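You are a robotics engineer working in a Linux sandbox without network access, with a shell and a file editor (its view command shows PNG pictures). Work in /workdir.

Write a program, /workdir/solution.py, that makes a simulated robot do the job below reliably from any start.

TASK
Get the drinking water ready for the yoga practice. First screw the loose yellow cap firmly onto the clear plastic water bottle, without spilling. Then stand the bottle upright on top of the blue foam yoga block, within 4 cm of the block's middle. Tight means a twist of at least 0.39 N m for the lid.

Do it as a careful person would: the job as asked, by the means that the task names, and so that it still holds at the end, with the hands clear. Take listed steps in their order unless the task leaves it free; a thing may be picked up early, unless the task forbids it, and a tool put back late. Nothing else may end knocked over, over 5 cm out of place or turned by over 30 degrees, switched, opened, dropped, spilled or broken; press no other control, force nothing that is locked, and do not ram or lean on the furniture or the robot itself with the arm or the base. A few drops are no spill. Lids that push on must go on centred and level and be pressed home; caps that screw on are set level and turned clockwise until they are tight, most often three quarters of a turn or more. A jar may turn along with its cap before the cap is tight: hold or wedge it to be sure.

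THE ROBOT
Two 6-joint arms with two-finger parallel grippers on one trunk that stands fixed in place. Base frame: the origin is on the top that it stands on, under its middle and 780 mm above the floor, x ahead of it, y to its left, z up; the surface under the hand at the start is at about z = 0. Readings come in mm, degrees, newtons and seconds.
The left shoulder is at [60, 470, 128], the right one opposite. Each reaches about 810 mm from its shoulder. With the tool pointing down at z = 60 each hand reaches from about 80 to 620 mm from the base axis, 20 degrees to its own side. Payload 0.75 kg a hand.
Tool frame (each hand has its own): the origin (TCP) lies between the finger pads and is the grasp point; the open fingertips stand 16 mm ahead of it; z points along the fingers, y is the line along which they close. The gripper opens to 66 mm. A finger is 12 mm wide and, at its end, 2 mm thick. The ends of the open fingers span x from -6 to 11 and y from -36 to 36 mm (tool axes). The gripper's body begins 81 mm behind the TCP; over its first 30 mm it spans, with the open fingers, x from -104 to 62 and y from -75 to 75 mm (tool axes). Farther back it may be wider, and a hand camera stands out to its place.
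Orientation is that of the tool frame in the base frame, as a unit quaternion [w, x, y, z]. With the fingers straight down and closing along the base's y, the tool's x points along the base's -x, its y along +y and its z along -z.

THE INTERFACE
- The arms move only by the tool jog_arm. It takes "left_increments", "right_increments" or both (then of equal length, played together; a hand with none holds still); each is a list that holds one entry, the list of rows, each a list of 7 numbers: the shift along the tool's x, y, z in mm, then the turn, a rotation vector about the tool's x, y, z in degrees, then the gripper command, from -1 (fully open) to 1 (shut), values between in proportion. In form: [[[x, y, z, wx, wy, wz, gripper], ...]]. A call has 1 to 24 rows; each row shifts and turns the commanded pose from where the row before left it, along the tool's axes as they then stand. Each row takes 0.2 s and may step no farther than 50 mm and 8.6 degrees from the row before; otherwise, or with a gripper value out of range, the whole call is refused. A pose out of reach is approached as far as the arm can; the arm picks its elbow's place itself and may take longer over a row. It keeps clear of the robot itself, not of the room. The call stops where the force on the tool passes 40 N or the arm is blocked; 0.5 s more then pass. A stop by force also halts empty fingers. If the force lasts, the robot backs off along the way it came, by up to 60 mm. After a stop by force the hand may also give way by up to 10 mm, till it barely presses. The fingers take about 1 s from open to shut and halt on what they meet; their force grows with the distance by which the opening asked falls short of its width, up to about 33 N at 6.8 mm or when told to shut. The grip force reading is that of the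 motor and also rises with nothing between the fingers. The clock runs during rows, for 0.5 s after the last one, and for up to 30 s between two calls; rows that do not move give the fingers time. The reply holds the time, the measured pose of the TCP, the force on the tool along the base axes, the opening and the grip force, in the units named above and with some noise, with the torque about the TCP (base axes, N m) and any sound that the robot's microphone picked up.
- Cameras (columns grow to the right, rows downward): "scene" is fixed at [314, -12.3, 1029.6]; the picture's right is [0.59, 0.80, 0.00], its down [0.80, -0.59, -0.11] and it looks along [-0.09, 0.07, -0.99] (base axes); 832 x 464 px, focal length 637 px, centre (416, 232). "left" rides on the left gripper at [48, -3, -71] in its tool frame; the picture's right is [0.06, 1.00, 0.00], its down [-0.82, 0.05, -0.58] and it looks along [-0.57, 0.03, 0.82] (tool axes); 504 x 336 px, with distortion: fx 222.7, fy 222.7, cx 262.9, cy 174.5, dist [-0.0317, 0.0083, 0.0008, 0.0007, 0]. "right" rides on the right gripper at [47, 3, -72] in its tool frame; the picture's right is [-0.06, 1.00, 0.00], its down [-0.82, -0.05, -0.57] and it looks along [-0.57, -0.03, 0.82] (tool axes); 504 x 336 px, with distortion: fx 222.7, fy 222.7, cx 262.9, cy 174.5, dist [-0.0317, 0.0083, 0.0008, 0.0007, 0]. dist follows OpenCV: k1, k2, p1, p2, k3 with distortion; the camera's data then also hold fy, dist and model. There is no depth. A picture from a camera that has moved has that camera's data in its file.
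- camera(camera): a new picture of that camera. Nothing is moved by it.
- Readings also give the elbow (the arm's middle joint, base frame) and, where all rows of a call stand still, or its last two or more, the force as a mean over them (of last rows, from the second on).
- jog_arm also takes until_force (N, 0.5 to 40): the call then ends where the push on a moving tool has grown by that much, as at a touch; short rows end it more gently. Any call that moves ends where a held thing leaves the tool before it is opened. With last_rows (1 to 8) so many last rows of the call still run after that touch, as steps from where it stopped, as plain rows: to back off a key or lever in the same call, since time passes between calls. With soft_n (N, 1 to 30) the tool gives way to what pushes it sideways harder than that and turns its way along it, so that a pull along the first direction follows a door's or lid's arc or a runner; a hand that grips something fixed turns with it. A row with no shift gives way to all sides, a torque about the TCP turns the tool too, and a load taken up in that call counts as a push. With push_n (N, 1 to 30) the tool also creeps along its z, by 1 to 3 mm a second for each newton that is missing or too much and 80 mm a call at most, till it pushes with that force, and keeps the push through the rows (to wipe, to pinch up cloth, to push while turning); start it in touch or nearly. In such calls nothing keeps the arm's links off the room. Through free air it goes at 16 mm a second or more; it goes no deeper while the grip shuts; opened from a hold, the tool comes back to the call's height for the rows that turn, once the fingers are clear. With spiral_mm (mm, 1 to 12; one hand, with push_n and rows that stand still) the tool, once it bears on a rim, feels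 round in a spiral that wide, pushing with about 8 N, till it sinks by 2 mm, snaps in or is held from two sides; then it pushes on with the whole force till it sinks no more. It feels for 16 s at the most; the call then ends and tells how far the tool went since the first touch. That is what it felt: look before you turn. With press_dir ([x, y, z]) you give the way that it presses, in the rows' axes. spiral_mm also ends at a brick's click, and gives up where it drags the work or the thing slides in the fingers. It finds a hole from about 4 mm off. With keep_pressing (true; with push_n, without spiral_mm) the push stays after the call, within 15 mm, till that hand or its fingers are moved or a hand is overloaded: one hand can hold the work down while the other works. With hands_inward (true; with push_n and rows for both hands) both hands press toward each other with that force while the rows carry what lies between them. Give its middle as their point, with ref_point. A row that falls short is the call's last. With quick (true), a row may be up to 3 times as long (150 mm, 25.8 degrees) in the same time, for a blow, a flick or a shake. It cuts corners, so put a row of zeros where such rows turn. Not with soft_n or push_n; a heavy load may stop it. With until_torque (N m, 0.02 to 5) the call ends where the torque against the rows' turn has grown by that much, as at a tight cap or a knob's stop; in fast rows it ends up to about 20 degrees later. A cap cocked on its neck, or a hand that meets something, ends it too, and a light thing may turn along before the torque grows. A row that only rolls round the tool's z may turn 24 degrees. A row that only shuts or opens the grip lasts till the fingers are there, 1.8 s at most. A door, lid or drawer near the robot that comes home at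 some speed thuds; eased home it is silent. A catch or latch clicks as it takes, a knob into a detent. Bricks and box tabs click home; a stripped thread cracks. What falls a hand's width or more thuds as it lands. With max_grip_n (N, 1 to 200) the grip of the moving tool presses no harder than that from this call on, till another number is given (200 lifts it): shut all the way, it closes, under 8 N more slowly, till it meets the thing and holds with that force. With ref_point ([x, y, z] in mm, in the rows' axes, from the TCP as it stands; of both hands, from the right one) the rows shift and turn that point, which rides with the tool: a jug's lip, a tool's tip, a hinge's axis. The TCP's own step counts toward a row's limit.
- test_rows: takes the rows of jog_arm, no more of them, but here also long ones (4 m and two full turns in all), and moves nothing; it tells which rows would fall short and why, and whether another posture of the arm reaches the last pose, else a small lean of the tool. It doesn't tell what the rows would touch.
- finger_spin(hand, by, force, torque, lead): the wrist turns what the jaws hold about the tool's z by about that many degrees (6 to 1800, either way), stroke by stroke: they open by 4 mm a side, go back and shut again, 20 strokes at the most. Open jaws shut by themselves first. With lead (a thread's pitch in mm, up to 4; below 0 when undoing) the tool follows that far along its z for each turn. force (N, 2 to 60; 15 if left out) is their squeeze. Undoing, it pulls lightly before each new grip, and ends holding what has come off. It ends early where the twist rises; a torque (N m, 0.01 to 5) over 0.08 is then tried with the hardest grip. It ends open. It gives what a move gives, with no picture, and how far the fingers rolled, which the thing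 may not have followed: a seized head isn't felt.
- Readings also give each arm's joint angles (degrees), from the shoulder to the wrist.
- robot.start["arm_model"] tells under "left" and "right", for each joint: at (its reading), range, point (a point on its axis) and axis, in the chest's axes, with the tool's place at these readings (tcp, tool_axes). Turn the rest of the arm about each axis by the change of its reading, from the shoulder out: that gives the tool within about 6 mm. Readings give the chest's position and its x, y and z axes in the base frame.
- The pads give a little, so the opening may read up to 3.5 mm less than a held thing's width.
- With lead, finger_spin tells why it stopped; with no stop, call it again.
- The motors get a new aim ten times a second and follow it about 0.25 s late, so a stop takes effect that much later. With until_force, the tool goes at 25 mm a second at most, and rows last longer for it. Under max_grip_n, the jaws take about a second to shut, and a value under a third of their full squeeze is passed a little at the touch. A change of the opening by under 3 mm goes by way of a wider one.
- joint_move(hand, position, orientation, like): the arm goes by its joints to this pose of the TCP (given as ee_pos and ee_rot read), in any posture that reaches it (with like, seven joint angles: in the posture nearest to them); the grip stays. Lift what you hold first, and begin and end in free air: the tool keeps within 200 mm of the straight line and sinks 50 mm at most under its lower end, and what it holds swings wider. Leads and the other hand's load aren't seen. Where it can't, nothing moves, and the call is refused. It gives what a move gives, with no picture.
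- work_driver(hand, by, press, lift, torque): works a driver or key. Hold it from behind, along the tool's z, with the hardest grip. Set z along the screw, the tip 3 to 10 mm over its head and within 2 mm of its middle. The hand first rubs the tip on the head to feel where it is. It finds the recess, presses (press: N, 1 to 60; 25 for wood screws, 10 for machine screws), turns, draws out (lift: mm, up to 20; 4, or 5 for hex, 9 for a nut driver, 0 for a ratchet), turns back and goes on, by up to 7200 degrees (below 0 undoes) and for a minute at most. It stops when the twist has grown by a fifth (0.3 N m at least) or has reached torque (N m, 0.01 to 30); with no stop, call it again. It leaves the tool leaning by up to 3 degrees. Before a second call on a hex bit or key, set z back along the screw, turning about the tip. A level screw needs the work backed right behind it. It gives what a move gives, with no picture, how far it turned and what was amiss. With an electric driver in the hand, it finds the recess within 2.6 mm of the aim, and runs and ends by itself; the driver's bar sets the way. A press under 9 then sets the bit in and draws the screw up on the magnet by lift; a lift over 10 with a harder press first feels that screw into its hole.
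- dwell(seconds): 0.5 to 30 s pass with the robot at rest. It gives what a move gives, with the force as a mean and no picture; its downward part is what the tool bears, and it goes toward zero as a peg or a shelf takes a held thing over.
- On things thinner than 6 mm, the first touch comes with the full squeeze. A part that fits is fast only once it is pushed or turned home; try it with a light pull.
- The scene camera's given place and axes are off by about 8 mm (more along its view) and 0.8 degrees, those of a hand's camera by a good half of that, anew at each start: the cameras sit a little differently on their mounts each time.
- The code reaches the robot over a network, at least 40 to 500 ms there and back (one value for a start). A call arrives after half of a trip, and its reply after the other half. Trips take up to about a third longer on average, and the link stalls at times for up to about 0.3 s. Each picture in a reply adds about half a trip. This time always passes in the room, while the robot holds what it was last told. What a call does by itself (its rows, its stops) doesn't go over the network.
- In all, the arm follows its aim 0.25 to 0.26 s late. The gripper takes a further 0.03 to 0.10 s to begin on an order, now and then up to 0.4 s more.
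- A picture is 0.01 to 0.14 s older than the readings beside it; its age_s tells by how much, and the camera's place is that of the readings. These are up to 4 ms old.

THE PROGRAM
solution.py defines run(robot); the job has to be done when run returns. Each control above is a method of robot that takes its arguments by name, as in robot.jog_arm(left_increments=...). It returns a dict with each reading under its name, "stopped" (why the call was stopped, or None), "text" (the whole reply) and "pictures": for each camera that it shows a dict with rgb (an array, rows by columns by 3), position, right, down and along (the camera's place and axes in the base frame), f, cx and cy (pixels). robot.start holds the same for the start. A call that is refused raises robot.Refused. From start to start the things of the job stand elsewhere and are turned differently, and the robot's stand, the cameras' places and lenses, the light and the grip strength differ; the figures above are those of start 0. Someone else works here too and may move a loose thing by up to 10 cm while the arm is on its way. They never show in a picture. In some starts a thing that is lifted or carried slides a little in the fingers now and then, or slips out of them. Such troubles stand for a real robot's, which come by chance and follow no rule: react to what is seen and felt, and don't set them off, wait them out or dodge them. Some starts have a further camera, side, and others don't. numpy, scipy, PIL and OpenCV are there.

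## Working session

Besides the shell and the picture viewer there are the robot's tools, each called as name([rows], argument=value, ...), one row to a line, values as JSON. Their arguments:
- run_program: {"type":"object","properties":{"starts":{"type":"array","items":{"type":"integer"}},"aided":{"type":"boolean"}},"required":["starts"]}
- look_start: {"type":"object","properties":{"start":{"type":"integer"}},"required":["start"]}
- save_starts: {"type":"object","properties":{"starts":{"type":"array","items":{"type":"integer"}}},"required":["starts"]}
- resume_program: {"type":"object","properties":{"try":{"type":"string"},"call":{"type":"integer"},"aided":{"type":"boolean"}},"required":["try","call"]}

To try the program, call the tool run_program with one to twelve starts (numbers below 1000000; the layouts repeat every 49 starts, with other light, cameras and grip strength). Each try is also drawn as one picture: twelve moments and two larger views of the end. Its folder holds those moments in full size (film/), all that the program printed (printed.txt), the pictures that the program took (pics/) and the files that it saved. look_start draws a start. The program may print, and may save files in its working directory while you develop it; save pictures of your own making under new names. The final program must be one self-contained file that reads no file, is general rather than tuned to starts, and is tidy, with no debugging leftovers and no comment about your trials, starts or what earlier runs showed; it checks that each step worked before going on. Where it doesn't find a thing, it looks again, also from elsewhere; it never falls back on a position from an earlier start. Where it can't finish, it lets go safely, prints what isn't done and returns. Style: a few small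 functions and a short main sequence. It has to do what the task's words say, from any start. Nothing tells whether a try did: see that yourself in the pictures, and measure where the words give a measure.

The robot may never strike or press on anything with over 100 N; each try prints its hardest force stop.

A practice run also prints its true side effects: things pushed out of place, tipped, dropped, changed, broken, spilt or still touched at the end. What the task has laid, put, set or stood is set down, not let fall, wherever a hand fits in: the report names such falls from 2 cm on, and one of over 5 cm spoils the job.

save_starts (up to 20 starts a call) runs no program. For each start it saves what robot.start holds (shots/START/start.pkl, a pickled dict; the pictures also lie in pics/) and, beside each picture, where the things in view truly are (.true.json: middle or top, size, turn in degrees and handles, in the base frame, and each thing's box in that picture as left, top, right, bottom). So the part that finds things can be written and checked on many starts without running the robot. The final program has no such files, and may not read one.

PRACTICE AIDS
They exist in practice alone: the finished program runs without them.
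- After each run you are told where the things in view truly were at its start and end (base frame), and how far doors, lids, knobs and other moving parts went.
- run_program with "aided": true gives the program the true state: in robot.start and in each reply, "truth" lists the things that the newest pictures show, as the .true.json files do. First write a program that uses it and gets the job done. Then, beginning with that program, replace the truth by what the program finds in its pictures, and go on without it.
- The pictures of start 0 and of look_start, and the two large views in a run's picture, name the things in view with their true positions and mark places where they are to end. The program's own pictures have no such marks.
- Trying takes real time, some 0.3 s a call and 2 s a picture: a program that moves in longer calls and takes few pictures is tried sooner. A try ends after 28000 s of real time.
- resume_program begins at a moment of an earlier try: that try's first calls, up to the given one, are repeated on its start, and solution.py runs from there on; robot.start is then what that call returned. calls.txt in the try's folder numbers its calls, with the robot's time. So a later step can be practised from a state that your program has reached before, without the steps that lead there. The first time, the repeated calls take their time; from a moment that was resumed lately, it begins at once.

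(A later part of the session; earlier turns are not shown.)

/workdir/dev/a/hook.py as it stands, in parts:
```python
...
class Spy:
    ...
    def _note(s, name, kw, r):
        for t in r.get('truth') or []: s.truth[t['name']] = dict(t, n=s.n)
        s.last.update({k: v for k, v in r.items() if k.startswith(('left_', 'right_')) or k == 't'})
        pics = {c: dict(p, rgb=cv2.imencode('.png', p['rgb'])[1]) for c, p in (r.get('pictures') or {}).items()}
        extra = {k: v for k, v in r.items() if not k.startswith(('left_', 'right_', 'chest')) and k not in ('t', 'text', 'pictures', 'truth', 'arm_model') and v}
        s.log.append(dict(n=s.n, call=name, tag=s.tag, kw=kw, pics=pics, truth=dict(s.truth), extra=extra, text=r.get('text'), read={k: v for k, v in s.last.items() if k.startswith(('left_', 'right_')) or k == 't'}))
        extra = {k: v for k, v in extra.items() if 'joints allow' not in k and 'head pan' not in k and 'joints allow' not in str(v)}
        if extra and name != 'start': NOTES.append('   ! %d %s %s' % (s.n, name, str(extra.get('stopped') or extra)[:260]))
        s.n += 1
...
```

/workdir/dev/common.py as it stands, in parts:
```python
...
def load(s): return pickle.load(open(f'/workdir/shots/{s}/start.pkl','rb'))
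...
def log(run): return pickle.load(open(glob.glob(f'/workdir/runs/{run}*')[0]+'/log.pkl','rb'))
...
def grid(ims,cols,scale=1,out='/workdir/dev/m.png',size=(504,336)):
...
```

```bash
cd /workdir/dev; export OMP_NUM_THREADS=1; python3 summ.py 032; head -14 ../runs/032_start69/notes.txt | cut -c1-150; echo; grep -v " height\| ring \| pair\|survey" ../runs/032_start32/notes.txt | cut -c1-160
```

```text
032_start32 off 240 z 107 cap -100 maxtilt 2 | ring 0.83 head - cap 0.33 neck 1.00 ht 0.92 views 24,0 held 2 slides 24 SLIP[(170, 'r')] 551 [(211, 'the cap does not go onto the neck'), (314, 'the cap does not go onto the neck'), (385, 'the right hand does not see the cap'), (439, 'the right hand does not see the cap'), (528, 'the cap does not go onto the neck')]
032_start33 off 10 z 183 cap 103 maxtilt 4 twist 0.62@272 free 0.04 n7 | ring 0.82 head 0.89 cap 0.95 neck 0.95 ht 0.49 views 13,9 held 0 slides 5 end [10.  9.] 964 [(291, 'the left fingers missed the bottle'), (666, 'the bottle slid in the fingers')]
032_start34 off 17 z 183 cap 103 maxtilt 5 twist 0.62@257 free 0.07 n4 | ring 0.88 head 0.77 cap 0.87 neck 0.92 ht 0.62 views 11,6 held 2 slides 5 end [10. 16.] 384 
032_start35 off 13 z 183 cap 103 maxtilt 3 twist 0.60@263 free 0.03 n5 | ring 0.84 head 0.87 cap 0.62 neck 0.96 ht 0.55 views 9,6 held 3 slides 5 end [-8. -4.] 357 
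032_start36 off 7 z 183 cap 103 maxtilt 6 twist 0.62@263 free 0.04 n5 | ring 0.83 head 0.95 cap 0.61 neck 0.95 ht 0.51 views 8,6 held 5 slides 5 end [-6. 11.] 317 
032_start37 off 7 z 183 cap 103 maxtilt 3 twist 0.59@275 free 0.07 n9 | ring 0.88 head 0.91 cap 0.65 neck 0.87 ht 0.66 views 8,6 held 4 slides 4 end [2. 6.] 339 
032_start39 off 13 z 183 cap 103 maxtilt 5 twist 0.58@279 free 0.07 n9 | ring 0.88 head 0.90 cap 0.56 neck 0.95 ht 0.64 views 8,9 held 4 slides 4 end [-2.  2.] 402 
032_start69 off 332 z 107 cap -100 maxtilt 0 | ring - head - cap 0.92 neck - ht - views 15,0 76 [(9, 'the cap lies too near the bottle'), (24, 'the cap lies too near the bottle'), (38, 'the cap lies too near the bottle'), (55, 'the cap lies too near the bottle'), (69, 'the cap lies too near the bottle')]
3 survey cap 1.00 [ 234.1 -260.4    6.5] | B [ 163 -142  107] 0/-162 C [ 230 -250    7] 0/-90
4 survey block 0.83 [372. 112.] | B [ 163 -142  107] 0/-162 C [ 230 -250    7] 0/-90
5 survey bottle 0.70 [ 162.6 -150.8   75. ] | B [ 163 -142  107] 0/-162 C [ 230 -250    7] 0/-90
9 cap 0.92 [ 207.2 -240.1    6.5] [ 233.8 -259.2  174.1] | B [ 163 -142  107] 0/-162 C [ 230 -250    7] 0/-90
9 FAILED the cap lies too near the bottle | B [ 163 -142  107] 0/-162 C [ 230 -250    7] 0/-90
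   ! 16 jog_arm {'left hand out of reach, approached as far as the arm can': "row 1 (row 1: the arm can't take that pose from this posture; short by 3
18 survey cap 1.00 [ 234.1 -260.2    6.5] | B [ 163 -142  107] 0/-162 C [ 230 -250    7] 0/-90
19 survey block 0.83 [372. 112.] | B [ 163 -142  107] 0/-162 C [ 230 -250    7] 0/-90
20 survey bottle 0.71 [ 162.6 -150.8   75. ] | B [ 163 -142  107] 0/-162 C [ 230 -250    7] 0/-90
24 cap 0.92 [ 207.3 -240.3    6.5] [ 235.1 -260.7  174. ] | B [ 163 -142  107] 0/-162 C [ 230 -250    7] 0/-90
24 FAILED the cap lies too near the bottle | B [ 163 -142  107] 0/-162 C [ 230 -250    7] 0/-90
31 survey cap 1.00 [ 234.1 -260.3    6.5] | B [ 163 -142  107] 0/-162 C [ 230 -250    7] 0/-90
32 survey block 0.83 [372. 112.] | B [ 163 -142  107] 0/-162 C [ 230 -250    7] 0/-90
33 survey bottle 0.72 [ 162.5 -151.    75. ] | B [ 163 -142  107] 0/-162 C [ 230 -250    7] 0/-90

23 spot [-175.   40.] | B [ 409 -106  107] 0/-56 C [ 280 -200    7] 0/-90
69 down [244.8 -50.2 198.8] 9.50 | B [231 -66 107] 1/-70 C [ 280 -200    7] 0/-90
83 spot [0. 0.] | B [231 -68 107] 0/-70 C [ 280 -200    7] 0/-90
91 cap 0.96 [ 278.2 -193.4    6.5] [ 274.6 -198.8  170.4] | B [231 -68 107] 0/-70 C [ 280 -200    7] 0/-90
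93 cap 0.96 [ 277.  -195.5    6.5] [ 277.9 -195.6   62.8] | B [231 -68 107] 0/-70 C [ 280 -200    7] 0/-90
93 lean [-0.2  1.3  0. ] | B [231 -68 107] 0/-70 C [ 280 -200    7] 0/-90
98 cap 0.88 [ 277.  -196.8    6.5] [ 277.8 -197.3   40.9] | B [231 -68 107] 0/-70 C [ 280 -200    7] 0/-90
103 touch [ 279.2 -198.2   16.9] [ 4.   1.6 13.5] | B [231 -68 107] 0/-70 C [ 280 -200    7] 0/-90
106 capgrip [ 277.1 -196.2   40.9] 29.70 | B [231 -68 107] 0/-70 C [ 278 -198   31] 0/-91
113 laid [ 295.1 -360.3   20.9] | B [231 -68 107] 0/-70 C [ 295 -361   11] 0/-117
143 spot [0. 0.] | B [231 -68 107] 0/-70 C [ 319 -363    7] 180/-60
152 steady [245.6 -55.  158.1] 52.80 [-0.3  3.8 12.6] | B [232 -68 107] 0/-70 C [ 319 -363    7] 180/-60
157 cap 0.84 [ 318.  -359.1    6.5] [ 296.1 -359.1  169.9] | B [232 -68 107] 0/-70 C [ 319 -363    7] 180/-60
159 cap 0.70 [ 317.2 -361.3    6.5] [ 318.3 -357.6   60.9] | B [232 -68 107] 0/-70 C [ 319 -363    7] 180/-60
159 lean [-1.1  2.1  0. ] | B [232 -68 107] 0/-70 C [ 319 -363    7] 180/-60
164 cap 0.41 [ 317.8 -362.     6.5] [ 317.5 -364.8   40.8] | B [232 -68 107] 0/-70 C [ 319 -363    7] 180/-60
169 touch [ 318.2 -364.5   16.8] [ 0.2 -0.4  9.3] | B [232 -68 107] 0/-70 C [ 319 -363    7] 180/-60
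   ! 170 jog_arm stopped in row 1 (right hand): the force on the tool passed its limit at 40 N (the readings are from after the stop); the commanded pose is now
   ! 171 jog_arm {'stops so far': '1, the hardest at 40 N'}
   ! 172 jog_arm {'stops so far': '1, the hardest at 40 N'}
172 capgrip [ 316.8 -361.4   39.9] 30.70 | B [232 -68 107] 0/-70 C [ 316 -360   30] 179/-60
   ! 173 jog_arm {'stops so far': '1, the hardest at 40 N'}
   ! 174 jog_arm {'stops so far': '1, the hardest at 40 N'}
   ! 175 jog_arm {'stops so far': '1, the hardest at 40 N'}
   ! 176 jog_arm {'stops so far': '1, the hardest at 40 N'}
177 neck 1.00 [227.1 -66.9 201. ] [195.9 -78.9 283.7] | B [232 -68 107] 0/-70 C [202 -79 274] 174/-127
   ! 178 jog_arm {'stops so far': '1, the hardest at 40 N'}
   ! 179 jog_arm {'stops so far': '1, the hardest at 40 N'}
   ! 180 jog_arm {'stops so far': '1, the hardest at 40 N'}
   ! 181 jog_arm {'stops so far': '1, the hardest at 40 N'}
   ! 182 jog_arm {'stops so far': '1, the hardest at 40 N'}
   ! 183 jog_arm {'stops so far': '1, the hardest at 40 N'}
   ! 184 jog_arm {'stops so far': '1, the hardest at 40 N'}
   ! 186 jog_arm {'stops so far': '1, the hardest at 40 N'}
   ! 187 jog_arm {'stops so far': '1, the hardest at 40 N'}
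   ! 189 jog_arm {'stops so far': '1, the hardest at 40 N'}
   ! 190 jog_arm {'stops so far': '1, the hardest at 40 N'}
   ! 191 jog_arm {'stops so far': '1, the hardest at 40 N'}
   ! 192 jog_arm {'stops so far': '1, the hardest at 40 N'}
   ! 193 jog_arm {'stops so far': '1, the hardest at 40 N'}
   ! 194 jog_arm {'stops so far': '1, the hardest at 40 N'}
195 slide 5 [ 4.5 -0. ] 0.00 [ 3.8 10.3 11.3] | B [232 -68 107] 0/-70 C [228 -72 220] 174/-127
   ! 196 jog_arm {'stops so far': '1, the hardest at 40 N'}
197 slide 5 [ 4.3 -0.1] 0.10 [-2.9 -2.1  1.4] | B [232 -68 107] 0/-70 C [229 -72 220] 174/-127
   ! 198 jog_arm {'stops so far': '1, the hardest at 40 N'}
199 slide 5 [ 3.  -0.3] 0.40 [ 0.3  3.  13.6] | B [233 -68 107] 0/-70 C [231 -70 220] 173/-127
   ! 200 jog_arm {'stops so far': '1, the hardest at 40 N'}
201 slide 5 [ 2.1 -0.3] 0.60 [ -6.7 -13.6   0.3] | B [233 -68 107] 1/-70 C [232 -69 221] 173/-127
   ! 202 jog_arm {'stops so far': '1, the hardest at 40 N'}
203 slide 5 [1.4 0.2] 0.90 [ -5.5 -10.1  13.5] | B [234 -68 107] 1/-69 C [234 -68 221] 172/-127
   ! 204 jog_arm {'stops so far': '1, the hardest at 40 N'}
205 slide 5 [-2.9 -0.2] 1.20 [ -8.4 -15.6   5.9] | B [234 -67 107] 1/-69 C [236 -66 222] 172/-127
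   ! 206 jog_arm {'stops so far': '1, the hardest at 40 N'}
207 slide 5 [-4.   0.6] 1.20 [ -8.4 -15.3   9.5] | B [234 -67 107] 1/-69 C [238 -64 221] 173/-127
   ! 208 jog_arm {'stops so far': '1, the hardest at 40 N'}
209 slide 5 [-7.   1.7] 0.50 [ -9.6 -17.    8.7] | B [235 -67 107] 2/-69 C [240 -62 221] 176/-127
   ! 210 jog_arm {'stops so far': '1, the hardest at 40 N'}
211 seated [234.8 -61.6 230.3] 30.70 5 0.10 [ -7.6 -12.6  11.3] | B [234 -67 107] 1/-69 C [240 -61 220] 177/-127
211 FAILED the cap does not go onto the neck | B [234 -67 107] 1/-69 C [240 -61 220] 177/-127
   ! 212 jog_arm {'stops so far': '1, the hardest at 40 N'}
   ! 213 jog_arm {'stops so far': '1, the hardest at 40 N'}
   ! 214 jog_arm {'stops so far': '1, the hardest at 40 N'}
   ! 215 jog_arm {'stops so far': '1, the hardest at 40 N'}
   ! 216 jog_arm {'stops so far': '1, the hardest at 40 N'}
   ! 217 jog_arm {'stops so far': '1, the hardest at 40 N'}
   ! 218 jog_arm {'stops so far': '1, the hardest at 40 N'}
219 laid [ 295.5 -360.3   20.6] | B [233 -68 107] 0/-69 C [ 299 -362   11] 175/-167
   ! 220 jog_arm {'stops so far': '1, the hardest at 40 N'}
   ! 221 jog_arm {'stops so far': '1, the hardest at 40 N'}
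   ! 222 jog_arm {'stops so far': '1, the hardest at 40 N'}
   ! 223 jog_arm {'stops so far': '1, the hardest at 40 N'}
   ! 224 jog_arm {'stops so far': '1, the hardest at 40 N'}
   ! 225 jog_arm {'stops so far': '1, the hardest at 40 N'}
   ! 226 jog_arm {'stops so far': '1, the hardest at 40 N'}
   ! 227 jog_arm {'stops so far': '1, the hardest at 40 N'}
228 down [246.6 -55.6 158.9] 8.20 | B [232 -68 107] 0/-69 C [ 298 -361    7] 180/-167
   ! 229 jog_arm {'stops so far': '1, the hardest at 40 N'}
   ! 230 jog_arm {'stops so far': '1, the hardest at 40 N'}
   ! 231 jog_arm {'stops so far': '1, the hardest at 40 N'}
   ! 232 jog_arm {'stops so far': '1, the hardest at 40 N'}
   ! 233 jog_arm {'stops so far': '1, the hardest at 40 N'}
   ! 237 jog_arm {'stops so far': '1, the hardest at 40 N'}
   ! 238 jog_arm {'stops so far': '1, the hardest at 40 N'}
   ! 240 jog_arm {'stops so far': '1, the hardest at 40 N'}
   ! 242 jog_arm {'stops so far': '1, the hardest at 40 N'}
   ! 243 jog_arm {'stops so far': '1, the hardest at 40 N'}
   ! 244 jog_arm {'stops so far': '1, the hardest at 40 N'}
   ! 246 jog_arm {'stops so far': '1, the hardest at 40 N'}
   ! 247 jog_arm {'stops so far': '1, the hardest at 40 N'}
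   ! 249 jog_arm {'stops so far': '1, the hardest at 40 N'}
251 spot [0. 0.] | B [232 -68 107] 0/-69 C [ 298 -361    7] 180/-167
   ! 252 jog_arm {'stops so far': '1, the hardest at 40 N'}
   ! 253 jog_arm {'stops so far': '1, the hardest at 40 N'}
   ! 254 jog_arm {'stops so far': '1, the hardest at 40 N'}
   ! 255 jog_arm {'stops so far': '1, the hardest at 40 N'}
   ! 256 jog_arm {'stops so far': '1, the hardest at 40 N'}
   ! 257 jog_arm {'stops so far': '1, the hardest at 40 N'}
   ! 258 jog_arm {'stops so far': '1, the hardest at 40 N'}
   ! 259 jog_arm {'stops so far': '1, the hardest at 40 N'}
   ! 260 jog_arm {'stops so far': '1, the hardest at 40 N'}
260 steady [246.6 -56.3 159.4] 51.60 [-0.6  0.3 12.2] | B [232 -69 107] 0/-69 C [ 298 -361    7] 180/-167
   ! 261 jog_arm {'stops so far': '1, the hardest at 40 N'}
   ! 262 jog_arm {'stops so far': '1, the hardest at 40 N'}
   ! 263 jog_arm {'stops so far': '1, the hardest at 40 N'}
   ! 264 jog_arm {'stops so far': '1, the hardest at 40 N'}
265 cap 0.82 [ 296.  -360.6    6.5] [ 295.9 -360.3  170.1] | B [232 -68 107] 0/-69 C [ 298 -361    7] 180/-167
   ! 266 jog_arm {'stops so far': '1, the hardest at 40 N'}
267 cap 0.61 [ 296.5 -360.7    6.5] [ 296.6 -358.9   62.8] | B [232 -68 107] 0/-69 C [ 298 -361    7] 180/-167
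267 lean [-1.2  1.9  0. ] | B [232 -68 107] 0/-69 C [ 298 -361    7] 180/-167
   ! 268 jog_arm {'stops so far': '1, the hardest at 40 N'}
   ! 269 jog_arm {'stops so far': '1, the hardest at 40 N'}
   ! 270 jog_arm {'stops so far': '1, the hardest at 40 N'}
   ! 271 jog_arm {'stops so far': '1, the hardest at 40 N'}
272 cap 0.48 [ 297.3 -360.4    6.5] [ 296.9 -363.9   40.6] | B [232 -68 107] 0/-69 C [ 298 -361    7] 180/-167
   ! 273 jog_arm {'stops so far': '1, the hardest at 40 N'}
   ! 274 jog_arm {'stops so far': '1, the hardest at 40 N'}
   ! 275 jog_arm {'stops so far': '1, the hardest at 40 N'}
   ! 276 jog_arm {'stops so far': '1, the hardest at 40 N'}
   ! 277 jog_arm {'stops so far': '1, the hardest at 40 N'}
277 touch [ 298.3 -361.8   16.4] [-0.3 -0.2  8.6] | B [232 -68 107] 0/-69 C [ 298 -361    7] 180/-167
   ! 278 jog_arm {'stops so far': '1, the hardest at 40 N'}
   ! 279 jog_arm {'stops so far': '1, the hardest at 40 N'}
   ! 280 jog_arm {'stops so far': '1, the hardest at 40 N'}
280 capgrip [ 297.2 -359.9   40. ] 30.30 | B [232 -69 107] 0/-69 C [ 297 -359   30] 179/-168
   ! 281 jog_arm {'stops so far': '1, the hardest at 40 N'}
   ! 282 jog_arm {'stops so far': '1, the hardest at 40 N'}
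   ! 283 jog_arm {'stops so far': '1, the hardest at 40 N'}
   ! 284 jog_arm {'stops so far': '1, the hardest at 40 N'}
285 neck 1.00 [228.5 -66.9 201. ] [200.5 -79.8 284.2] | B [232 -69 107] 0/-69 C [206 -80 274] 175/126
   ! 286 jog_arm {'stops so far': '1, the hardest at 40 N'}
   ! 287 jog_arm {'stops so far': '1, the hardest at 40 N'}
   ! 288 jog_arm {'stops so far': '1, the hardest at 40 N'}
   ! 289 jog_arm {'stops so far': '1, the hardest at 40 N'}
   ! 290 jog_arm {'stops so far': '1, the hardest at 40 N'}
   ! 292 jog_arm {'stops so far': '1, the hardest at 40 N'}
   ! 293 jog_arm {'stops so far': '1, the hardest at 40 N'}
   ! 295 jog_arm {'stops so far': '1, the hardest at 40 N'}
   ! 296 jog_arm {'stops so far': '1, the hardest at 40 N'}
   ! 297 jog_arm {'stops so far': '1, the hardest at 40 N'}
298 slide 5 [ 4.3 -0.3] 0.00 [ 4.2 13.1  9.5] | B [232 -69 107] 0/-69 C [229 -72 220] 175/125
   ! 299 jog_arm {'stops so far': '1, the hardest at 40 N'}
300 slide 5 [ 3.6 -0.5] 0.00 [ 2.8  8.1 10.5] | B [232 -69 107] 0/-69 C [230 -71 220] 175/125
   ! 301 jog_arm {'stops so far': '1, the hardest at 40 N'}
302 slide 5 [ 2.9 -0.3] 0.00 [-5.5 -8.6 -1. ] | B [232 -69 107] 0/-69 C [231 -71 220] 175/126
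   ! 303 jog_arm {'stops so far': '1, the hardest at 40 N'}
304 slide 5 [0.7 0.1] 0.50 [-2.4 -3.9 11.6] | B [233 -68 107] 1/-69 C [234 -68 221] 174/125
   ! 305 jog_arm {'stops so far': '1, the hardest at 40 N'}
306 slide 5 [-1.9 -0.1] 0.60 [ -6.4 -10.4   7.7] | B [233 -68 107] 1/-69 C [235 -67 221] 174/126
   ! 307 jog_arm {'stops so far': '1, the hardest at 40 N'}
308 slide 5 [-3.7 -0.2] 1.00 [ -6.6 -10.8  13.2] | B [234 -68 107] 1/-69 C [237 -66 221] 173/126
   ! 309 jog_arm {'stops so far': '1, the hardest at 40 N'}
310 slide 5 [-6.   1.4] 0.50 [ -8.5 -15.1   9.2] | B [234 -68 107] 1/-69 C [239 -64 221] 176/126
   ! 311 jog_arm {'stops so far': '1, the hardest at 40 N'}
312 slide 5 [-7.3  1.3] 0.30 [ -9.6 -15.2  10.3] | B [235 -68 107] 1/-69 C [240 -63 221] 176/126
   ! 313 jog_arm {'stops so far': '1, the hardest at 40 N'}
314 seated [237.  -61.3 230. ] 30.30 5 -0.20 [ -6.9 -11.7  11.6] | B [234 -68 107] 1/-69 C [241 -62 220] 177/126
314 FAILED the cap does not go onto the neck | B [234 -68 107] 1/-69 C [241 -62 220] 177/126
   ! 315 jog_arm {'stops so far': '1, the hardest at 40 N'}
   ! 316 jog_arm {'stops so far': '1, the hardest at 40 N'}
   ! 317 jog_arm {'stops so far': '1, the hardest at 40 N'}
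   ! 318 jog_arm {'stops so far': '1, the hardest at 40 N'}
   ! 319 jog_arm {'stops so far': '1, the hardest at 40 N'}
   ! 320 jog_arm {'stops so far': '1, the hardest at 40 N'}
   ! 321 jog_arm {'stops so far': '1, the hardest at 40 N'}
322 laid [ 295.8 -360.1   21.4] | B [233 -69 107] 0/-69 C [ 298 -362   12] 175/85
   ! 323 jog_arm {'stops so far': '1, the hardest at 40 N'}
   ! 324 jog_arm {'stops so far': '1, the hardest at 40 N'}
   ! 325 jog_arm {'stops so far': '1, the hardest at 40 N'}
   ! 326 jog_arm {'stops so far': '1, the hardest at 40 N'}
   ! 327 jog_arm {'stops so far': '1, the hardest at 40 N'}
   ! 328 jog_arm {'stops so far': '1, the hardest at 40 N'}
   ! 329 jog_arm {'stops so far': '1, the hardest at 40 N'}
   ! 330 jog_arm {'stops so far': '1, the hardest at 40 N'}
331 down [247.  -56.6 159.8] 17.70 | B [233 -68 107] 0/-69 C [ 299 -361    7] 180/85
   ! 332 jog_arm {'stops so far': '1, the hardest at 40 N'}
   ! 333 jog_arm {'stops so far': '1, the hardest at 40 N'}
   ! 334 jog_arm {'stops so far': '1, the hardest at 40 N'}
   ! 335 jog_arm {'stops so far': '1, the hardest at 40 N'}
   ! 336 jog_arm {'stops so far': '1, the hardest at 40 N'}
   ! 340 jog_arm {'stops so far': '1, the hardest at 40 N'}
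   ! 341 jog_arm {'stops so far': '1, the hardest at 40 N'}
   ! 343 jog_arm {'stops so far': '1, the hardest at 40 N'}
   ! 344 jog_arm {'stops so far': '1, the hardest at 40 N'}
   ! 346 jog_arm {'stops so far': '1, the hardest at 40 N'}
   ! 347 jog_arm {'stops so far': '1, the hardest at 40 N'}
   ! 349 jog_arm {'stops so far': '1, the hardest at 40 N'}
   ! 350 jog_arm {'stops so far': '1, the hardest at 40 N'}
   ! 352 jog_arm {'stops so far': '1, the hardest at 40 N'}
   ! 353 jog_arm {'stops so far': '1, the hardest at 40 N'}
   ! 355 jog_arm {'stops so far': '1, the hardest at 40 N'}
   ! 356 jog_arm {'stops so far': '1, the hardest at 40 N'}
   ! 357 jog_arm {'stops so far': '1, the hardest at 40 N'}
   ! 358 jog_arm {'stops so far': '1, the hardest at 40 N'}
   ! 359 jog_arm {'stops so far': '1, the hardest at 40 N'}
   ! 360 jog_arm {'stops so far': '1, the hardest at 40 N'}
   ! 361 jog_arm {'stops so far': '1, the hardest at 40 N'}
363 spot [0. 0.] | B [232 -69 107] 0/-69 C [ 299 -361    7] 180/85
   ! 364 jog_arm {'stops so far': '1, the hardest at 40 N'}
   ! 365 jog_arm {'stops so far': '1, the hardest at 40 N'}
   ! 366 jog_arm {'stops so far': '1, the hardest at 40 N'}
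   ! 367 jog_arm {'stops so far': '1, the hardest at 40 N'}
   ! 368 jog_arm {'stops so far': '1, the hardest at 40 N'}
   ! 369 jog_arm {'stops so far': '1, the hardest at 40 N'}
   ! 370 jog_arm {'stops so far': '1, the hardest at 40 N'}
   ! 371 jog_arm {'stops so far': '1, the hardest at 40 N'}
   ! 372 jog_arm {'stops so far': '1, the hardest at 40 N'}
   ! 373 jog_arm {'stops so far': '1, the hardest at 40 N'}
373 steady [246.8 -55.9 158.9] 52.20 [-1.7  5.2 12.5] | B [232 -69 107] 0/-69 C [ 299 -361    7] 180/85
   ! 374 jog_arm {'stops so far': '1, the hardest at 40 N'}
   ! 375 jog_arm {'stops so far': '1, the hardest at 40 N'}
   ! 376 jog_arm {'stops so far': '1, the hardest at 40 N'}
   ! 377 jog_arm {'stops so far': '1, the hardest at 40 N'}
378 cap 0.81 [ 297.5 -360.4    6.5] [ 296.4 -360.4  170.2] | B [232 -69 107] 0/-69 C [ 299 -361    7] 180/85
   ! 379 jog_arm {'stops so far': '1, the hardest at 40 N'}
380 cap 0.46 [ 297.8 -360.4    6.5] [ 296.9 -358.4   61.5] | B [232 -69 107] 0/-69 C [ 299 -361    7] 180/85
380 lean [-1.3  1.7  0. ] | B [232 -69 107] 0/-69 C [ 299 -361    7] 180/85
   ! 381 jog_arm {'stops so far': '1, the hardest at 40 N'}
   ! 382 jog_arm {'stops so far': '1, the hardest at 40 N'}
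   ! 383 jog_arm {'stops so far': '1, the hardest at 40 N'}
   ! 384 jog_arm {'stops so far': '1, the hardest at 40 N'}
385 cap 0.33 [ 298.1 -360.2    6.5] [ 298.5 -362.6   41.1] | B [232 -69 107] 0/-69 C [ 299 -361    7] 180/85
385 FAILED the right hand does not see the cap | B [232 -69 107] 0/-69 C [ 299 -361    7] 180/85
   ! 386 jog_arm {'stops so far': '1, the hardest at 40 N'}
   ! 387 jog_arm {'stops so far': '1, the hardest at 40 N'}
   ! 388 jog_arm {'stops so far': '1, the hardest at 40 N'}
   ! 389 jog_arm {'stops so far': '1, the hardest at 40 N'}
   ! 390 jog_arm {'stops so far': '1, the hardest at 40 N'}
   ! 391 jog_arm {'stops so far': '1, the hardest at 40 N'}
   ! 392 jog_arm {'stops so far': '1, the hardest at 40 N'}
   ! 393 jog_arm {'stops so far': '1, the hardest at 40 N'}
394 down [247.1 -56.8 158.9] 16.80 | B [233 -70 107] 0/-69 C [ 299 -361    7] 180/85
   ! 395 jog_arm {'stops so far': '1, the hardest at 40 N'}
   ! 396 jog_arm {'stops so far': '1, the hardest at 40 N'}
   ! 397 jog_arm {'stops so far': '1, the hardest at 40 N'}
   ! 398 jog_arm {'stops so far': '1, the hardest at 40 N'}
   ! 399 jog_arm {'stops so far': '1, the hardest at 40 N'}
   ! 403 jog_arm {'stops so far': '1, the hardest at 40 N'}
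   ! 404 jog_arm {'stops so far': '1, the hardest at 40 N'}
   ! 406 jog_arm {'stops so far': '1, the hardest at 40 N'}
   ! 408 jog_arm {'stops so far': '1, the hardest at 40 N'}
   ! 409 jog_arm {'stops so far': '1, the hardest at 40 N'}
   ! 411 jog_arm {'stops so far': '1, the hardest at 40 N'}
   ! 413 jog_arm {'stops so far': '1, the hardest at 40 N'}
   ! 414 jog_arm {'stops so far': '1, the hardest at 40 N'}
   ! 415 jog_arm {'stops so far': '1, the hardest at 40 N'}
   ! 416 jog_arm {'stops so far': '1, the hardest at 40 N'}
418 spot [0. 0.] | B [232 -69 107] 0/-69 C [ 299 -361    7] 180/85
   ! 419 jog_arm {'stops so far': '1, the hardest at 40 N'}
   ! 420 jog_arm {'stops so far': '1, the hardest at 40 N'}
   ! 421 jog_arm {'stops so far': '1, the hardest at 40 N'}
   ! 422 jog_arm {'stops so far': '1, the hardest at 40 N'}
   ! 423 jog_arm {'stops so far': '1, the hardest at 40 N'}
   ! 424 jog_arm {'stops so far': '1, the hardest at 40 N'}
   ! 425 jog_arm {'stops so far': '1, the hardest at 40 N'}
   ! 426 jog_arm {'stops so far': '1, the hardest at 40 N'}
   ! 427 jog_arm {'stops so far': '1, the hardest at 40 N'}
427 steady [246.7 -56.4 158.8] 51.90 [-0.1  3.7 12.6] | B [232 -69 107] 0/-69 C [ 299 -361    7] 180/85
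   ! 428 jog_arm {'stops so far': '1, the hardest at 40 N'}
   ! 429 jog_arm {'stops so far': '1, the hardest at 40 N'}
   ! 430 jog_arm {'stops so far': '1, the hardest at 40 N'}
   ! 431 jog_arm {'stops so far': '1, the hardest at 40 N'}
432 cap 0.81 [ 298.2 -360.8    6.5] [ 296.3 -360.6  170.8] | B [232 -69 107] 0/-69 C [ 299 -361    7] 180/85
   ! 433 jog_arm {'stops so far': '1, the hardest at 40 N'}
434 cap 0.58 [ 298.3 -360.5    6.5] [ 299.1 -360.6   62. ] | B [232 -69 107] 0/-69 C [ 299 -361    7] 180/85
434 lean [-1.2  1.6  0. ] | B [232 -69 107] 0/-69 C [ 299 -361    7] 180/85
   ! 435 jog_arm {'stops so far': '1, the hardest at 40 N'}
   ! 436 jog_arm {'stops so far': '1, the hardest at 40 N'}
   ! 437 jog_arm {'stops so far': '1, the hardest at 40 N'}
   ! 438 jog_arm {'stops so far': '1, the hardest at 40 N'}
439 cap 0.38 [ 298.5 -360.     6.5] [ 297.7 -363.3   40.8] | B [232 -70 107] 0/-69 C [ 299 -361    7] 180/85
439 FAILED the right hand does not see the cap | B [232 -70 107] 0/-69 C [ 299 -361    7] 180/85
   ! 440 jog_arm {'stops so far': '1, the hardest at 40 N'}
   ! 441 jog_arm {'stops so far': '1, the hardest at 40 N'}
   ! 442 jog_arm {'stops so far': '1, the hardest at 40 N'}
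   ! 443 jog_arm {'stops so far': '1, the hardest at 40 N'}
   ! 444 jog_arm {'stops so far': '1, the hardest at 40 N'}
   ! 445 jog_arm {'stops so far': '1, the hardest at 40 N'}
   ! 446 jog_arm {'stops so far': '1, the hardest at 40 N'}
   ! 447 jog_arm {'stops so far': '1, the hardest at 40 N'}
448 down [247.  -56.7 158.9] 17.70 | B [233 -70 107] 0/-69 C [ 299 -361    7] 180/85
   ! 449 jog_arm {'stops so far': '1, the hardest at 40 N'}
   ! 450 jog_arm {'stops so far': '1, the hardest at 40 N'}
   ! 451 jog_arm {'stops so far': '1, the hardest at 40 N'}
   ! 452 jog_arm {'stops so far': '1, the hardest at 40 N'}
   ! 453 jog_arm {'stops so far': '1, the hardest at 40 N'}
   ! 457 jog_arm {'stops so far': '1, the hardest at 40 N'}
   ! 459 jog_arm {'stops so far': '1, the hardest at 40 N'}
   ! 461 jog_arm {'stops so far': '1, the hardest at 40 N'}
   ! 462 jog_arm {'stops so far': '1, the hardest at 40 N'}
   ! 464 jog_arm {'stops so far': '1, the hardest at 40 N'}
   ! 465 jog_arm {'stops so far': '1, the hardest at 40 N'}
   ! 467 jog_arm {'stops so far': '1, the hardest at 40 N'}
469 spot [0. 0.] | B [232 -70 107] 0/-69 C [ 299 -361    7] 180/85
   ! 470 jog_arm {'stops so far': '1, the hardest at 40 N'}
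   ! 471 jog_arm {'stops so far': '1, the hardest at 40 N'}
   ! 472 jog_arm {'stops so far': '1, the hardest at 40 N'}
   ! 473 jog_arm {'stops so far': '1, the hardest at 40 N'}
   ! 474 jog_arm {'stops so far': '1, the hardest at 40 N'}
   ! 475 jog_arm {'stops so far': '1, the hardest at 40 N'}
   ! 476 jog_arm {'stops so far': '1, the hardest at 40 N'}
   ! 477 jog_arm {'stops so far': '1, the hardest at 40 N'}
   ! 478 jog_arm {'stops so far': '1, the hardest at 40 N'}
478 steady [246.6 -56.9 158.8] 52.20 [ 2.2 -2.  12.1] | B [232 -70 107] 0/-69 C [ 299 -361    7] 180/85
   ! 479 jog_arm {'stops so far': '1, the hardest at 40 N'}
   ! 480 jog_arm {'stops so far': '1, the hardest at 40 N'}
   ! 481 jog_arm {'stops so far': '1, the hardest at 40 N'}
   ! 482 jog_arm {'stops so far': '1, the hardest at 40 N'}
483 cap 0.85 [ 298.  -360.1    6.5] [ 296.5 -360.5  169.9] | B [232 -69 107] 0/-69 C [ 299 -361    7] 180/85
   ! 484 jog_arm {'stops so far': '1, the hardest at 40 N'}
485 cap 0.60 [ 297.9 -360.5    6.5] [ 298.4 -360.1   62.1] | B [232 -69 107] 0/-69 C [ 299 -361    7] 180/85
485 lean [-1.3  1.8  0. ] | B [232 -69 107] 0/-69 C [ 299 -361    7] 180/85
   ! 486 jog_arm {'stops so far': '1, the hardest at 40 N'}
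   ! 487 jog_arm {'stops so far': '1, the hardest at 40 N'}
   ! 488 jog_arm {'stops so far': '1, the hardest at 40 N'}
   ! 489 jog_arm {'stops so far': '1, the hardest at 40 N'}
490 cap 0.43 [ 298.2 -360.     6.5] [ 297.8 -363.    40.1] | B [232 -69 107] 0/-69 C [ 299 -361    7] 180/85
   ! 491 jog_arm {'stops so far': '1, the hardest at 40 N'}
   ! 492 jog_arm {'stops so far': '1, the hardest at 40 N'}
   ! 493 jog_arm {'stops so far': '1, the hardest at 40 N'}
   ! 494 jog_arm {'stops so far': '1, the hardest at 40 N'}
   ! 495 jog_arm {'stops so far': '1, the hardest at 40 N'}
495 touch [ 299.3 -362.9   16.7] [-1.  -1.7  8.1] | B [232 -69 107] 0/-69 C [ 299 -361    7] 180/85
   ! 496 jog_arm {'stops so far': '1, the hardest at 40 N'}
   ! 497 jog_arm {'stops so far': '1, the hardest at 40 N'}
   ! 498 jog_arm {'stops so far': '1, the hardest at 40 N'}
498 capgrip [ 297.6 -360.1   41. ] 30.30 | B [232 -69 107] 0/-69 C [ 297 -359   31] 179/84
   ! 499 jog_arm {'stops so far': '1, the hardest at 40 N'}
   ! 500 jog_arm {'stops so far': '1, the hardest at 40 N'}
   ! 501 jog_arm {'stops so far': '1, the hardest at 40 N'}
   ! 502 jog_arm {'stops so far': '1, the hardest at 40 N'}
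503 neck 1.00 [228.6 -67.7 201. ] [199.3 -83.  281.4] | B [232 -69 107] 0/-69 C [205 -83 272] 176/17
   ! 504 jog_arm {'stops so far': '1, the hardest at 40 N'}
   ! 506 jog_arm {'stops so far': '1, the hardest at 40 N'}
   ! 507 jog_arm {'stops so far': '1, the hardest at 40 N'}
   ! 509 jog_arm {'stops so far': '1, the hardest at 40 N'}
   ! 510 jog_arm {'stops so far': '1, the hardest at 40 N'}
   ! 511 jog_arm {'stops so far': '1, the hardest at 40 N'}
512 slide 5 [ 5.1 -0.7] 0.00 [ 5.5 14.4 10.3] | B [232 -69 107] 0/-69 C [228 -74 220] 175/17
   ! 513 jog_arm {'stops so far': '1, the hardest at 40 N'}
514 slide 5 [ 5.3 -0.7] 0.10 [-1.8 -0.7  1.7] | B [232 -69 107] 0/-69 C [228 -74 220] 175/17
   ! 515 jog_arm {'stops so far': '1, the hardest at 40 N'}
516 slide 5 [2.4 0.5] 0.30 [ 0.3  2.1 11.1] | B [232 -69 107] 0/-69 C [230 -71 220] 175/17
   ! 517 jog_arm {'stops so far': '1, the hardest at 40 N'}
518 slide 5 [1.8 1.1] 0.40 [ -6.5 -11.5   2.4] | B [232 -69 107] 0/-69 C [230 -70 220] 174/17
   ! 519 jog_arm {'stops so far': '1, the hardest at 40 N'}
520 slide 5 [0.7 0.5] 0.70 [-4.2 -4.3 17.3] | B [233 -69 107] 1/-69 C [233 -69 221] 174/17
   ! 521 jog_arm {'stops so far': '1, the hardest at 40 N'}
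522 slide 5 [-2.2  0.3] 1.10 [ -8.5 -12.3   7. ] | B [233 -69 107] 0/-69 C [234 -68 221] 174/17
   ! 523 jog_arm {'stops so far': '1, the hardest at 40 N'}
524 slide 5 [-3.2 -0.2] 0.90 [ -8.4 -12.2  10.5] | B [233 -69 107] 1/-69 C [236 -66 221] 175/17
   ! 525 jog_arm {'stops so far': '1, the hardest at 40 N'}
526 slide 5 [-6.5 -0.1] 0.50 [ -9.6 -18.4   7.8] | B [234 -69 107] 1/-69 C [239 -64 221] 176/17
   ! 527 jog_arm {'stops so far': '1, the hardest at 40 N'}
528 seated [233.8 -63.9 229.7] 30.30 5 -0.10 [ -8.9 -13.5  10.6] | B [233 -69 107] 1/-69 C [239 -64 220] 177/17
528 FAILED the cap does not go onto the neck | B [233 -69 107] 1/-69 C [239 -64 220] 177/17
   ! 529 jog_arm {'stops so far': '1, the hardest at 40 N'}
   ! 530 jog_arm {'stops so far': '1, the hardest at 40 N'}
   ! 531 jog_arm {'stops so far': '1, the hardest at 40 N'}
   ! 532 jog_arm {'stops so far': '1, the hardest at 40 N'}
   ! 533 jog_arm {'stops so far': '1, the hardest at 40 N'}
   ! 534 jog_arm {'stops so far': '1, the hardest at 40 N'}
   ! 535 jog_arm {'stops so far': '1, the hardest at 40 N'}
536 laid [ 296.5 -359.1   21.3] | B [232 -69 107] 0/-69 C [ 300 -361   11] 176/-23
   ! 537 jog_arm {'stops so far': '1, the hardest at 40 N'}
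   ! 538 jog_arm {'stops so far': '1, the hardest at 40 N'}
   ! 539 jog_arm {'stops so far': '1, the hardest at 40 N'}
   ! 540 jog_arm {'stops so far': '1, the hardest at 40 N'}
   ! 541 jog_arm {'stops so far': '1, the hardest at 40 N'}
   ! 542 jog_arm {'stops so far': '1, the hardest at 40 N'}
   ! 543 jog_arm {'stops so far': '1, the hardest at 40 N'}
   ! 544 jog_arm {'stops so far': '1, the hardest at 40 N'}
545 down [246.2 -56.9 158.4] 16.60 | B [232 -69 107] 0/-69 C [ 300 -360    7] 180/-25
   ! 546 jog_arm {'stops so far': '1, the hardest at 40 N'}
   ! 547 jog_arm {'stops so far': '1, the hardest at 40 N'}
   ! 548 jog_arm {'stops so far': '1, the hardest at 40 N'}
   ! 549 jog_arm {'stops so far': '1, the hardest at 40 N'}
   ! 550 jog_arm {'stops so far': '1, the hardest at 40 N'}
```

```bash
cd /workdir/dev; sed -i "s/if 'joints allow' not in k and/if 'stops so far' not in k and 'joints allow' not in k and/" a/hook.py; cat > tr.py <<'E'
import sys
from common import *
np.set_printoptions(precision=0,suppress=True,linewidth=250)
L=log(sys.argv[1]); h=sys.argv[2]
for e in L[int(sys.argv[3]):int(sys.argv[4])+1]:
    t=e['truth']; r=e['read']; k=e['kw'].get(h+'_increments')
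    g=lambda n:'%s %s%s'%(np.array(t[n]['centre']),t[n]['tilt'],'' if t[n]['n']==e['n'] else '*')
    print(e['n'],np.array(k[0]).sum(0)[:3] if k else e['kw'].get('camera','-'),np.array(r[h+'_ee_pos']),'w',r[h+'_width'],'F',np.array(r[h+'_contact_force']),'B',g('water bottle'),'C',g('lid'),str({a:b for a,b in e['extra'].items() if 'sound' in a or a=='stopped'} or '')[:90])
E
python3 tr.py 032_start32 right 107 121
```

```text
107 [-163.  -14.   -2.] [ 298. -355.   43.] w 29.7 F [11.  6. -2.] B [231. -68. 107.] 0 C [ 299. -356.   33.] 2 
108 [-5. -2.  7.] [ 296. -360.   40.] w 29.7 F [6. 2. 0.] B [231. -68. 107.] 0 C [ 297. -361.   30.] 1 
109 [ 0. -1.  7.] [ 298. -359.   37.] w 29.7 F [ 0. -1.  6.] B [231. -68. 107.] 0 C [ 298. -360.   27.] 2 
110 [-1. -2.  7.] [ 296. -359.   30.] w 29.7 F [ 1. -1.  6.] B [231. -68. 107.] 0 C [ 296. -360.   20.] 1 
111 [-1. -0.  7.] [ 295. -360.   23.] w 29.7 F [0. 0. 6.] B [231. -68. 107.] 0 C [ 295. -361.   14.] 0 
112 [-0.  1.  2.] [ 295. -360.   21.] w 29.7 F [0. 1. 7.] B [231. -68. 107.] 0 C [ 295. -361.   11.] 0 
113 right [ 295. -360.   21.] w 29.7 F [0. 1. 7.] B [231. -68. 107.] 0 C [ 295. -361.   11.] 0 
114 [0. 0. 0.] [ 295. -360.   21.] w 50.1 F [-5. -3. -1.] B [231. -68. 107.] 0 C [ 286. -361.   11.] 0 
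115 [   3.    4. -279.] [ 296. -361.  295.] w 50.1 F [-5. -3. -8.] B [231. -68. 107.] 0 C [ 319. -363.    7.] 180 
116 [0. 0. 0.] [ 296. -361.  295.] w 65.7 F [-1.  1.  0.] B [231. -68. 107.] 0 C [ 319. -363.    7.] 180 
117 [0. 0. 0.] [ 296. -360.  295.] w 65.7 F [-5. -3. -5.] B [231. -68. 107.] 0 C [ 319. -363.    7.] 180 
118 [ -3. 122. -81.] [ 223. -264.  374.] w 65.7 F [ 3.  1. -6.] B [231. -68. 107.] 0 C [ 319. -363.    7.] 180 
119 scene [ 223. -264.  374.] w 65.7 F [ 3.  1. -6.] B [231. -68. 107.] 0 C [ 319. -363.    7.] 180 
120 - [ 222. -264.  376.] w 65.7 F [ 3.  1. -4.] B [231. -68. 107.] 0 C [ 319. -363.    7.] 180 
121 left [ 222. -264.  376.] w 65.7 F [ 3.  1. -4.] B [231. -68. 107.] 0 C [ 319. -363.    7.] 180 
```

```bash
cd /workdir/dev; cat > t22.py <<'E'
import sys,glob,pickle,numpy as np
out=[]
for path in sorted([r for i in sys.argv[1].split(',') for r in glob.glob(f'/workdir/runs/{i}_*')]):
    try: L=pickle.load(open(path+'/log.pkl','rb'))
    except: continue
    for i,e in enumerate(L):
        if any(t=='laid' for t,a in e.get('notes',[])):
            c=lambda j:np.array(L[j]['truth']['lid']['centre'])
            out.append('%s:z%d>%d d%.0f,%.0f w%.1f'%(path.split('/')[-1].replace('start',''),c(i)[2],c(i+1)[2],np.linalg.norm((c(i+1)-c(i))[:2]),np.linalg.norm((c(i+3)-c(i+1))[:2]),e['read']['right_width']))
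print('; '.join(out))
E
python3 t22.py 022,024,025,026,031,032
```

```text
022_10:z7>7 d1,0 w30.0; 022_11:z9>7 d1,0 w30.2; 022_13:z11>7 d1,0 w30.3; 022_5:z8>7 d3,0 w29.3; 022_9:z7>7 d0,0 w29.8; 024_10:z7>7 d0,0 w30.2; 024_11:z7>7 d0,0 w30.3; 024_12:z7>7 d0,0 w30.1; 024_13:z7>7 d17,0 w29.8; 024_13:z8>7 d1,0 w30.2; 024_14:z7>7 d1,0 w30.6; 024_14:z7>7 d1,0 w29.3; 024_5:z7>7 d0,0 w30.6; 025_15:z10>7 d4,0 w30.0; 025_16:z12>7 d4,0 w30.2; 025_18:z12>7 d4,0 w29.8; 025_19:z12>7 d1,0 w29.9; 025_20:z9>7 d1,0 w30.7; 025_21:z11>7 d2,0 w29.9; 025_22:z11>7 d1,0 w29.9; 026_17:z12>10 d9,6 w30.2; 026_17:z13>7 d6,0 w30.4; 026_20:z10>7 d6,0 w30.5; 026_25:z11>7 d1,0 w29.9; 026_38:z11>7 d0,0 w30.7; 031_23:z11>7 d1,0 w30.5; 031_24:z11>7 d2,0 w30.1; 031_26:z11>7 d0,0 w30.0; 031_27:z11>7 d3,0 w30.3; 031_28:z13>7 d4,0 w30.3; 031_29:z12>7 d2,0 w30.5; 031_30:z11>7 d3,0 w30.7; 031_31:z9>7 d1,0 w29.9; 032_32:z11>11 d9,33 w29.7; 032_32:z11>7 d1,0 w30.7; 032_32:z12>7 d1,0 w30.3; 032_32:z11>7 d1,0 w30.3; 032_33:z11>7 d3,0 w30.3; 032_34:z11>7 d2,0 w30.6; 032_35:z11>7 d2,0 w29.9; 032_36:z12>7 d4,0 w29.8; 032_37:z11>7 d6,0 w30.6; 032_39:z12>7 d3,0 w30.2
```

```bash
cd /workdir; cat > solution.py <<'E'
import numpy as np
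def run(robot):
    def j(rows,w,**k):
        r=robot.jog_arm(right_increments=[[[*x,1-2*w/66] for x in rows]],**k)
        T={t['name']:t for t in r['truth']}
        print(w,r['right_ee_pos'],r['right_width'],T['lid']['centre'],T['lid']['tilt'])
        robot.camera(camera='right')
    j([[0]*6]*2,0)
    j([[0]*6]*2,50)
    j([[0]*6]*8,50)
    j([[0]*6]*2,66)
    j([[0,0,-4,0,0,0]]*6,66)
    j([[0,0,-4,0,0,0]]*4,66)
E
```

```text
(no output)
```

resume_program(try="032_start32", call=113, aided=true)

```text
start 32: the program ran to its end; ended at 117 s after 12 calls; force stops 0; side effects: none; picture: runs/033_start32/film.png
truly, at the start (base frame, mm): water bottle middle [409.0, -106.0, 107.0], turned -56.0 degrees; foam yoga block middle [217.0, 171.0, 38.0], turned 95.0 degrees; lid middle [280.0, -200.0, 7.0], turned -90.0 degrees; hand towel middle [541.0, 520.0, 3.0]
truly, at the end (base frame, mm): water bottle middle [231.0, -68.0, 107.0], turned -71.0 degrees; foam yoga block middle [217.0, 171.0, 38.0], turned 95.0 degrees; lid middle [304.0, -362.0, 7.0], turned -118.0 degrees; flaxseed eye pillow middle [276.0, -575.0, 12.0]; cork yoga block middle [470.0, -600.0, 38.0], turned -2.0 degrees; hand towel middle [541.0, 520.0, 3.0]
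0 [295.7, -360.6, 21.0] 29.7 [296.0, -361.0, 11.0] 0
50 [295.4, -360.8, 21.0] 49.8 [305.0, -362.0, 11.0] 1
50 [295.7, -360.6, 21.2] 49.8 [306.0, -362.0, 11.0] 1
66 [295.7, -360.3, 21.2] 66.1 [304.0, -362.0, 7.0] 0
66 [291.1, -364.3, 35.0] 66.1 [304.0, -362.0, 7.0] 0
66 [290.7, -364.2, 50.6] 66.1 [304.0, -362.0, 7.0] 0
```

```bash
cd /workdir/dev; python3 - <<'E'
from common import *
fs=sorted(glob.glob('/workdir/runs/033_start32/pics/*right.png'))[-6:]
grid([(cv2.imread(f)[80:260,120:390,::-1],f[-13:]) for f in (fs[0],fs[1],fs[3])],3,0.9)
E
```

```text
(no output)
```

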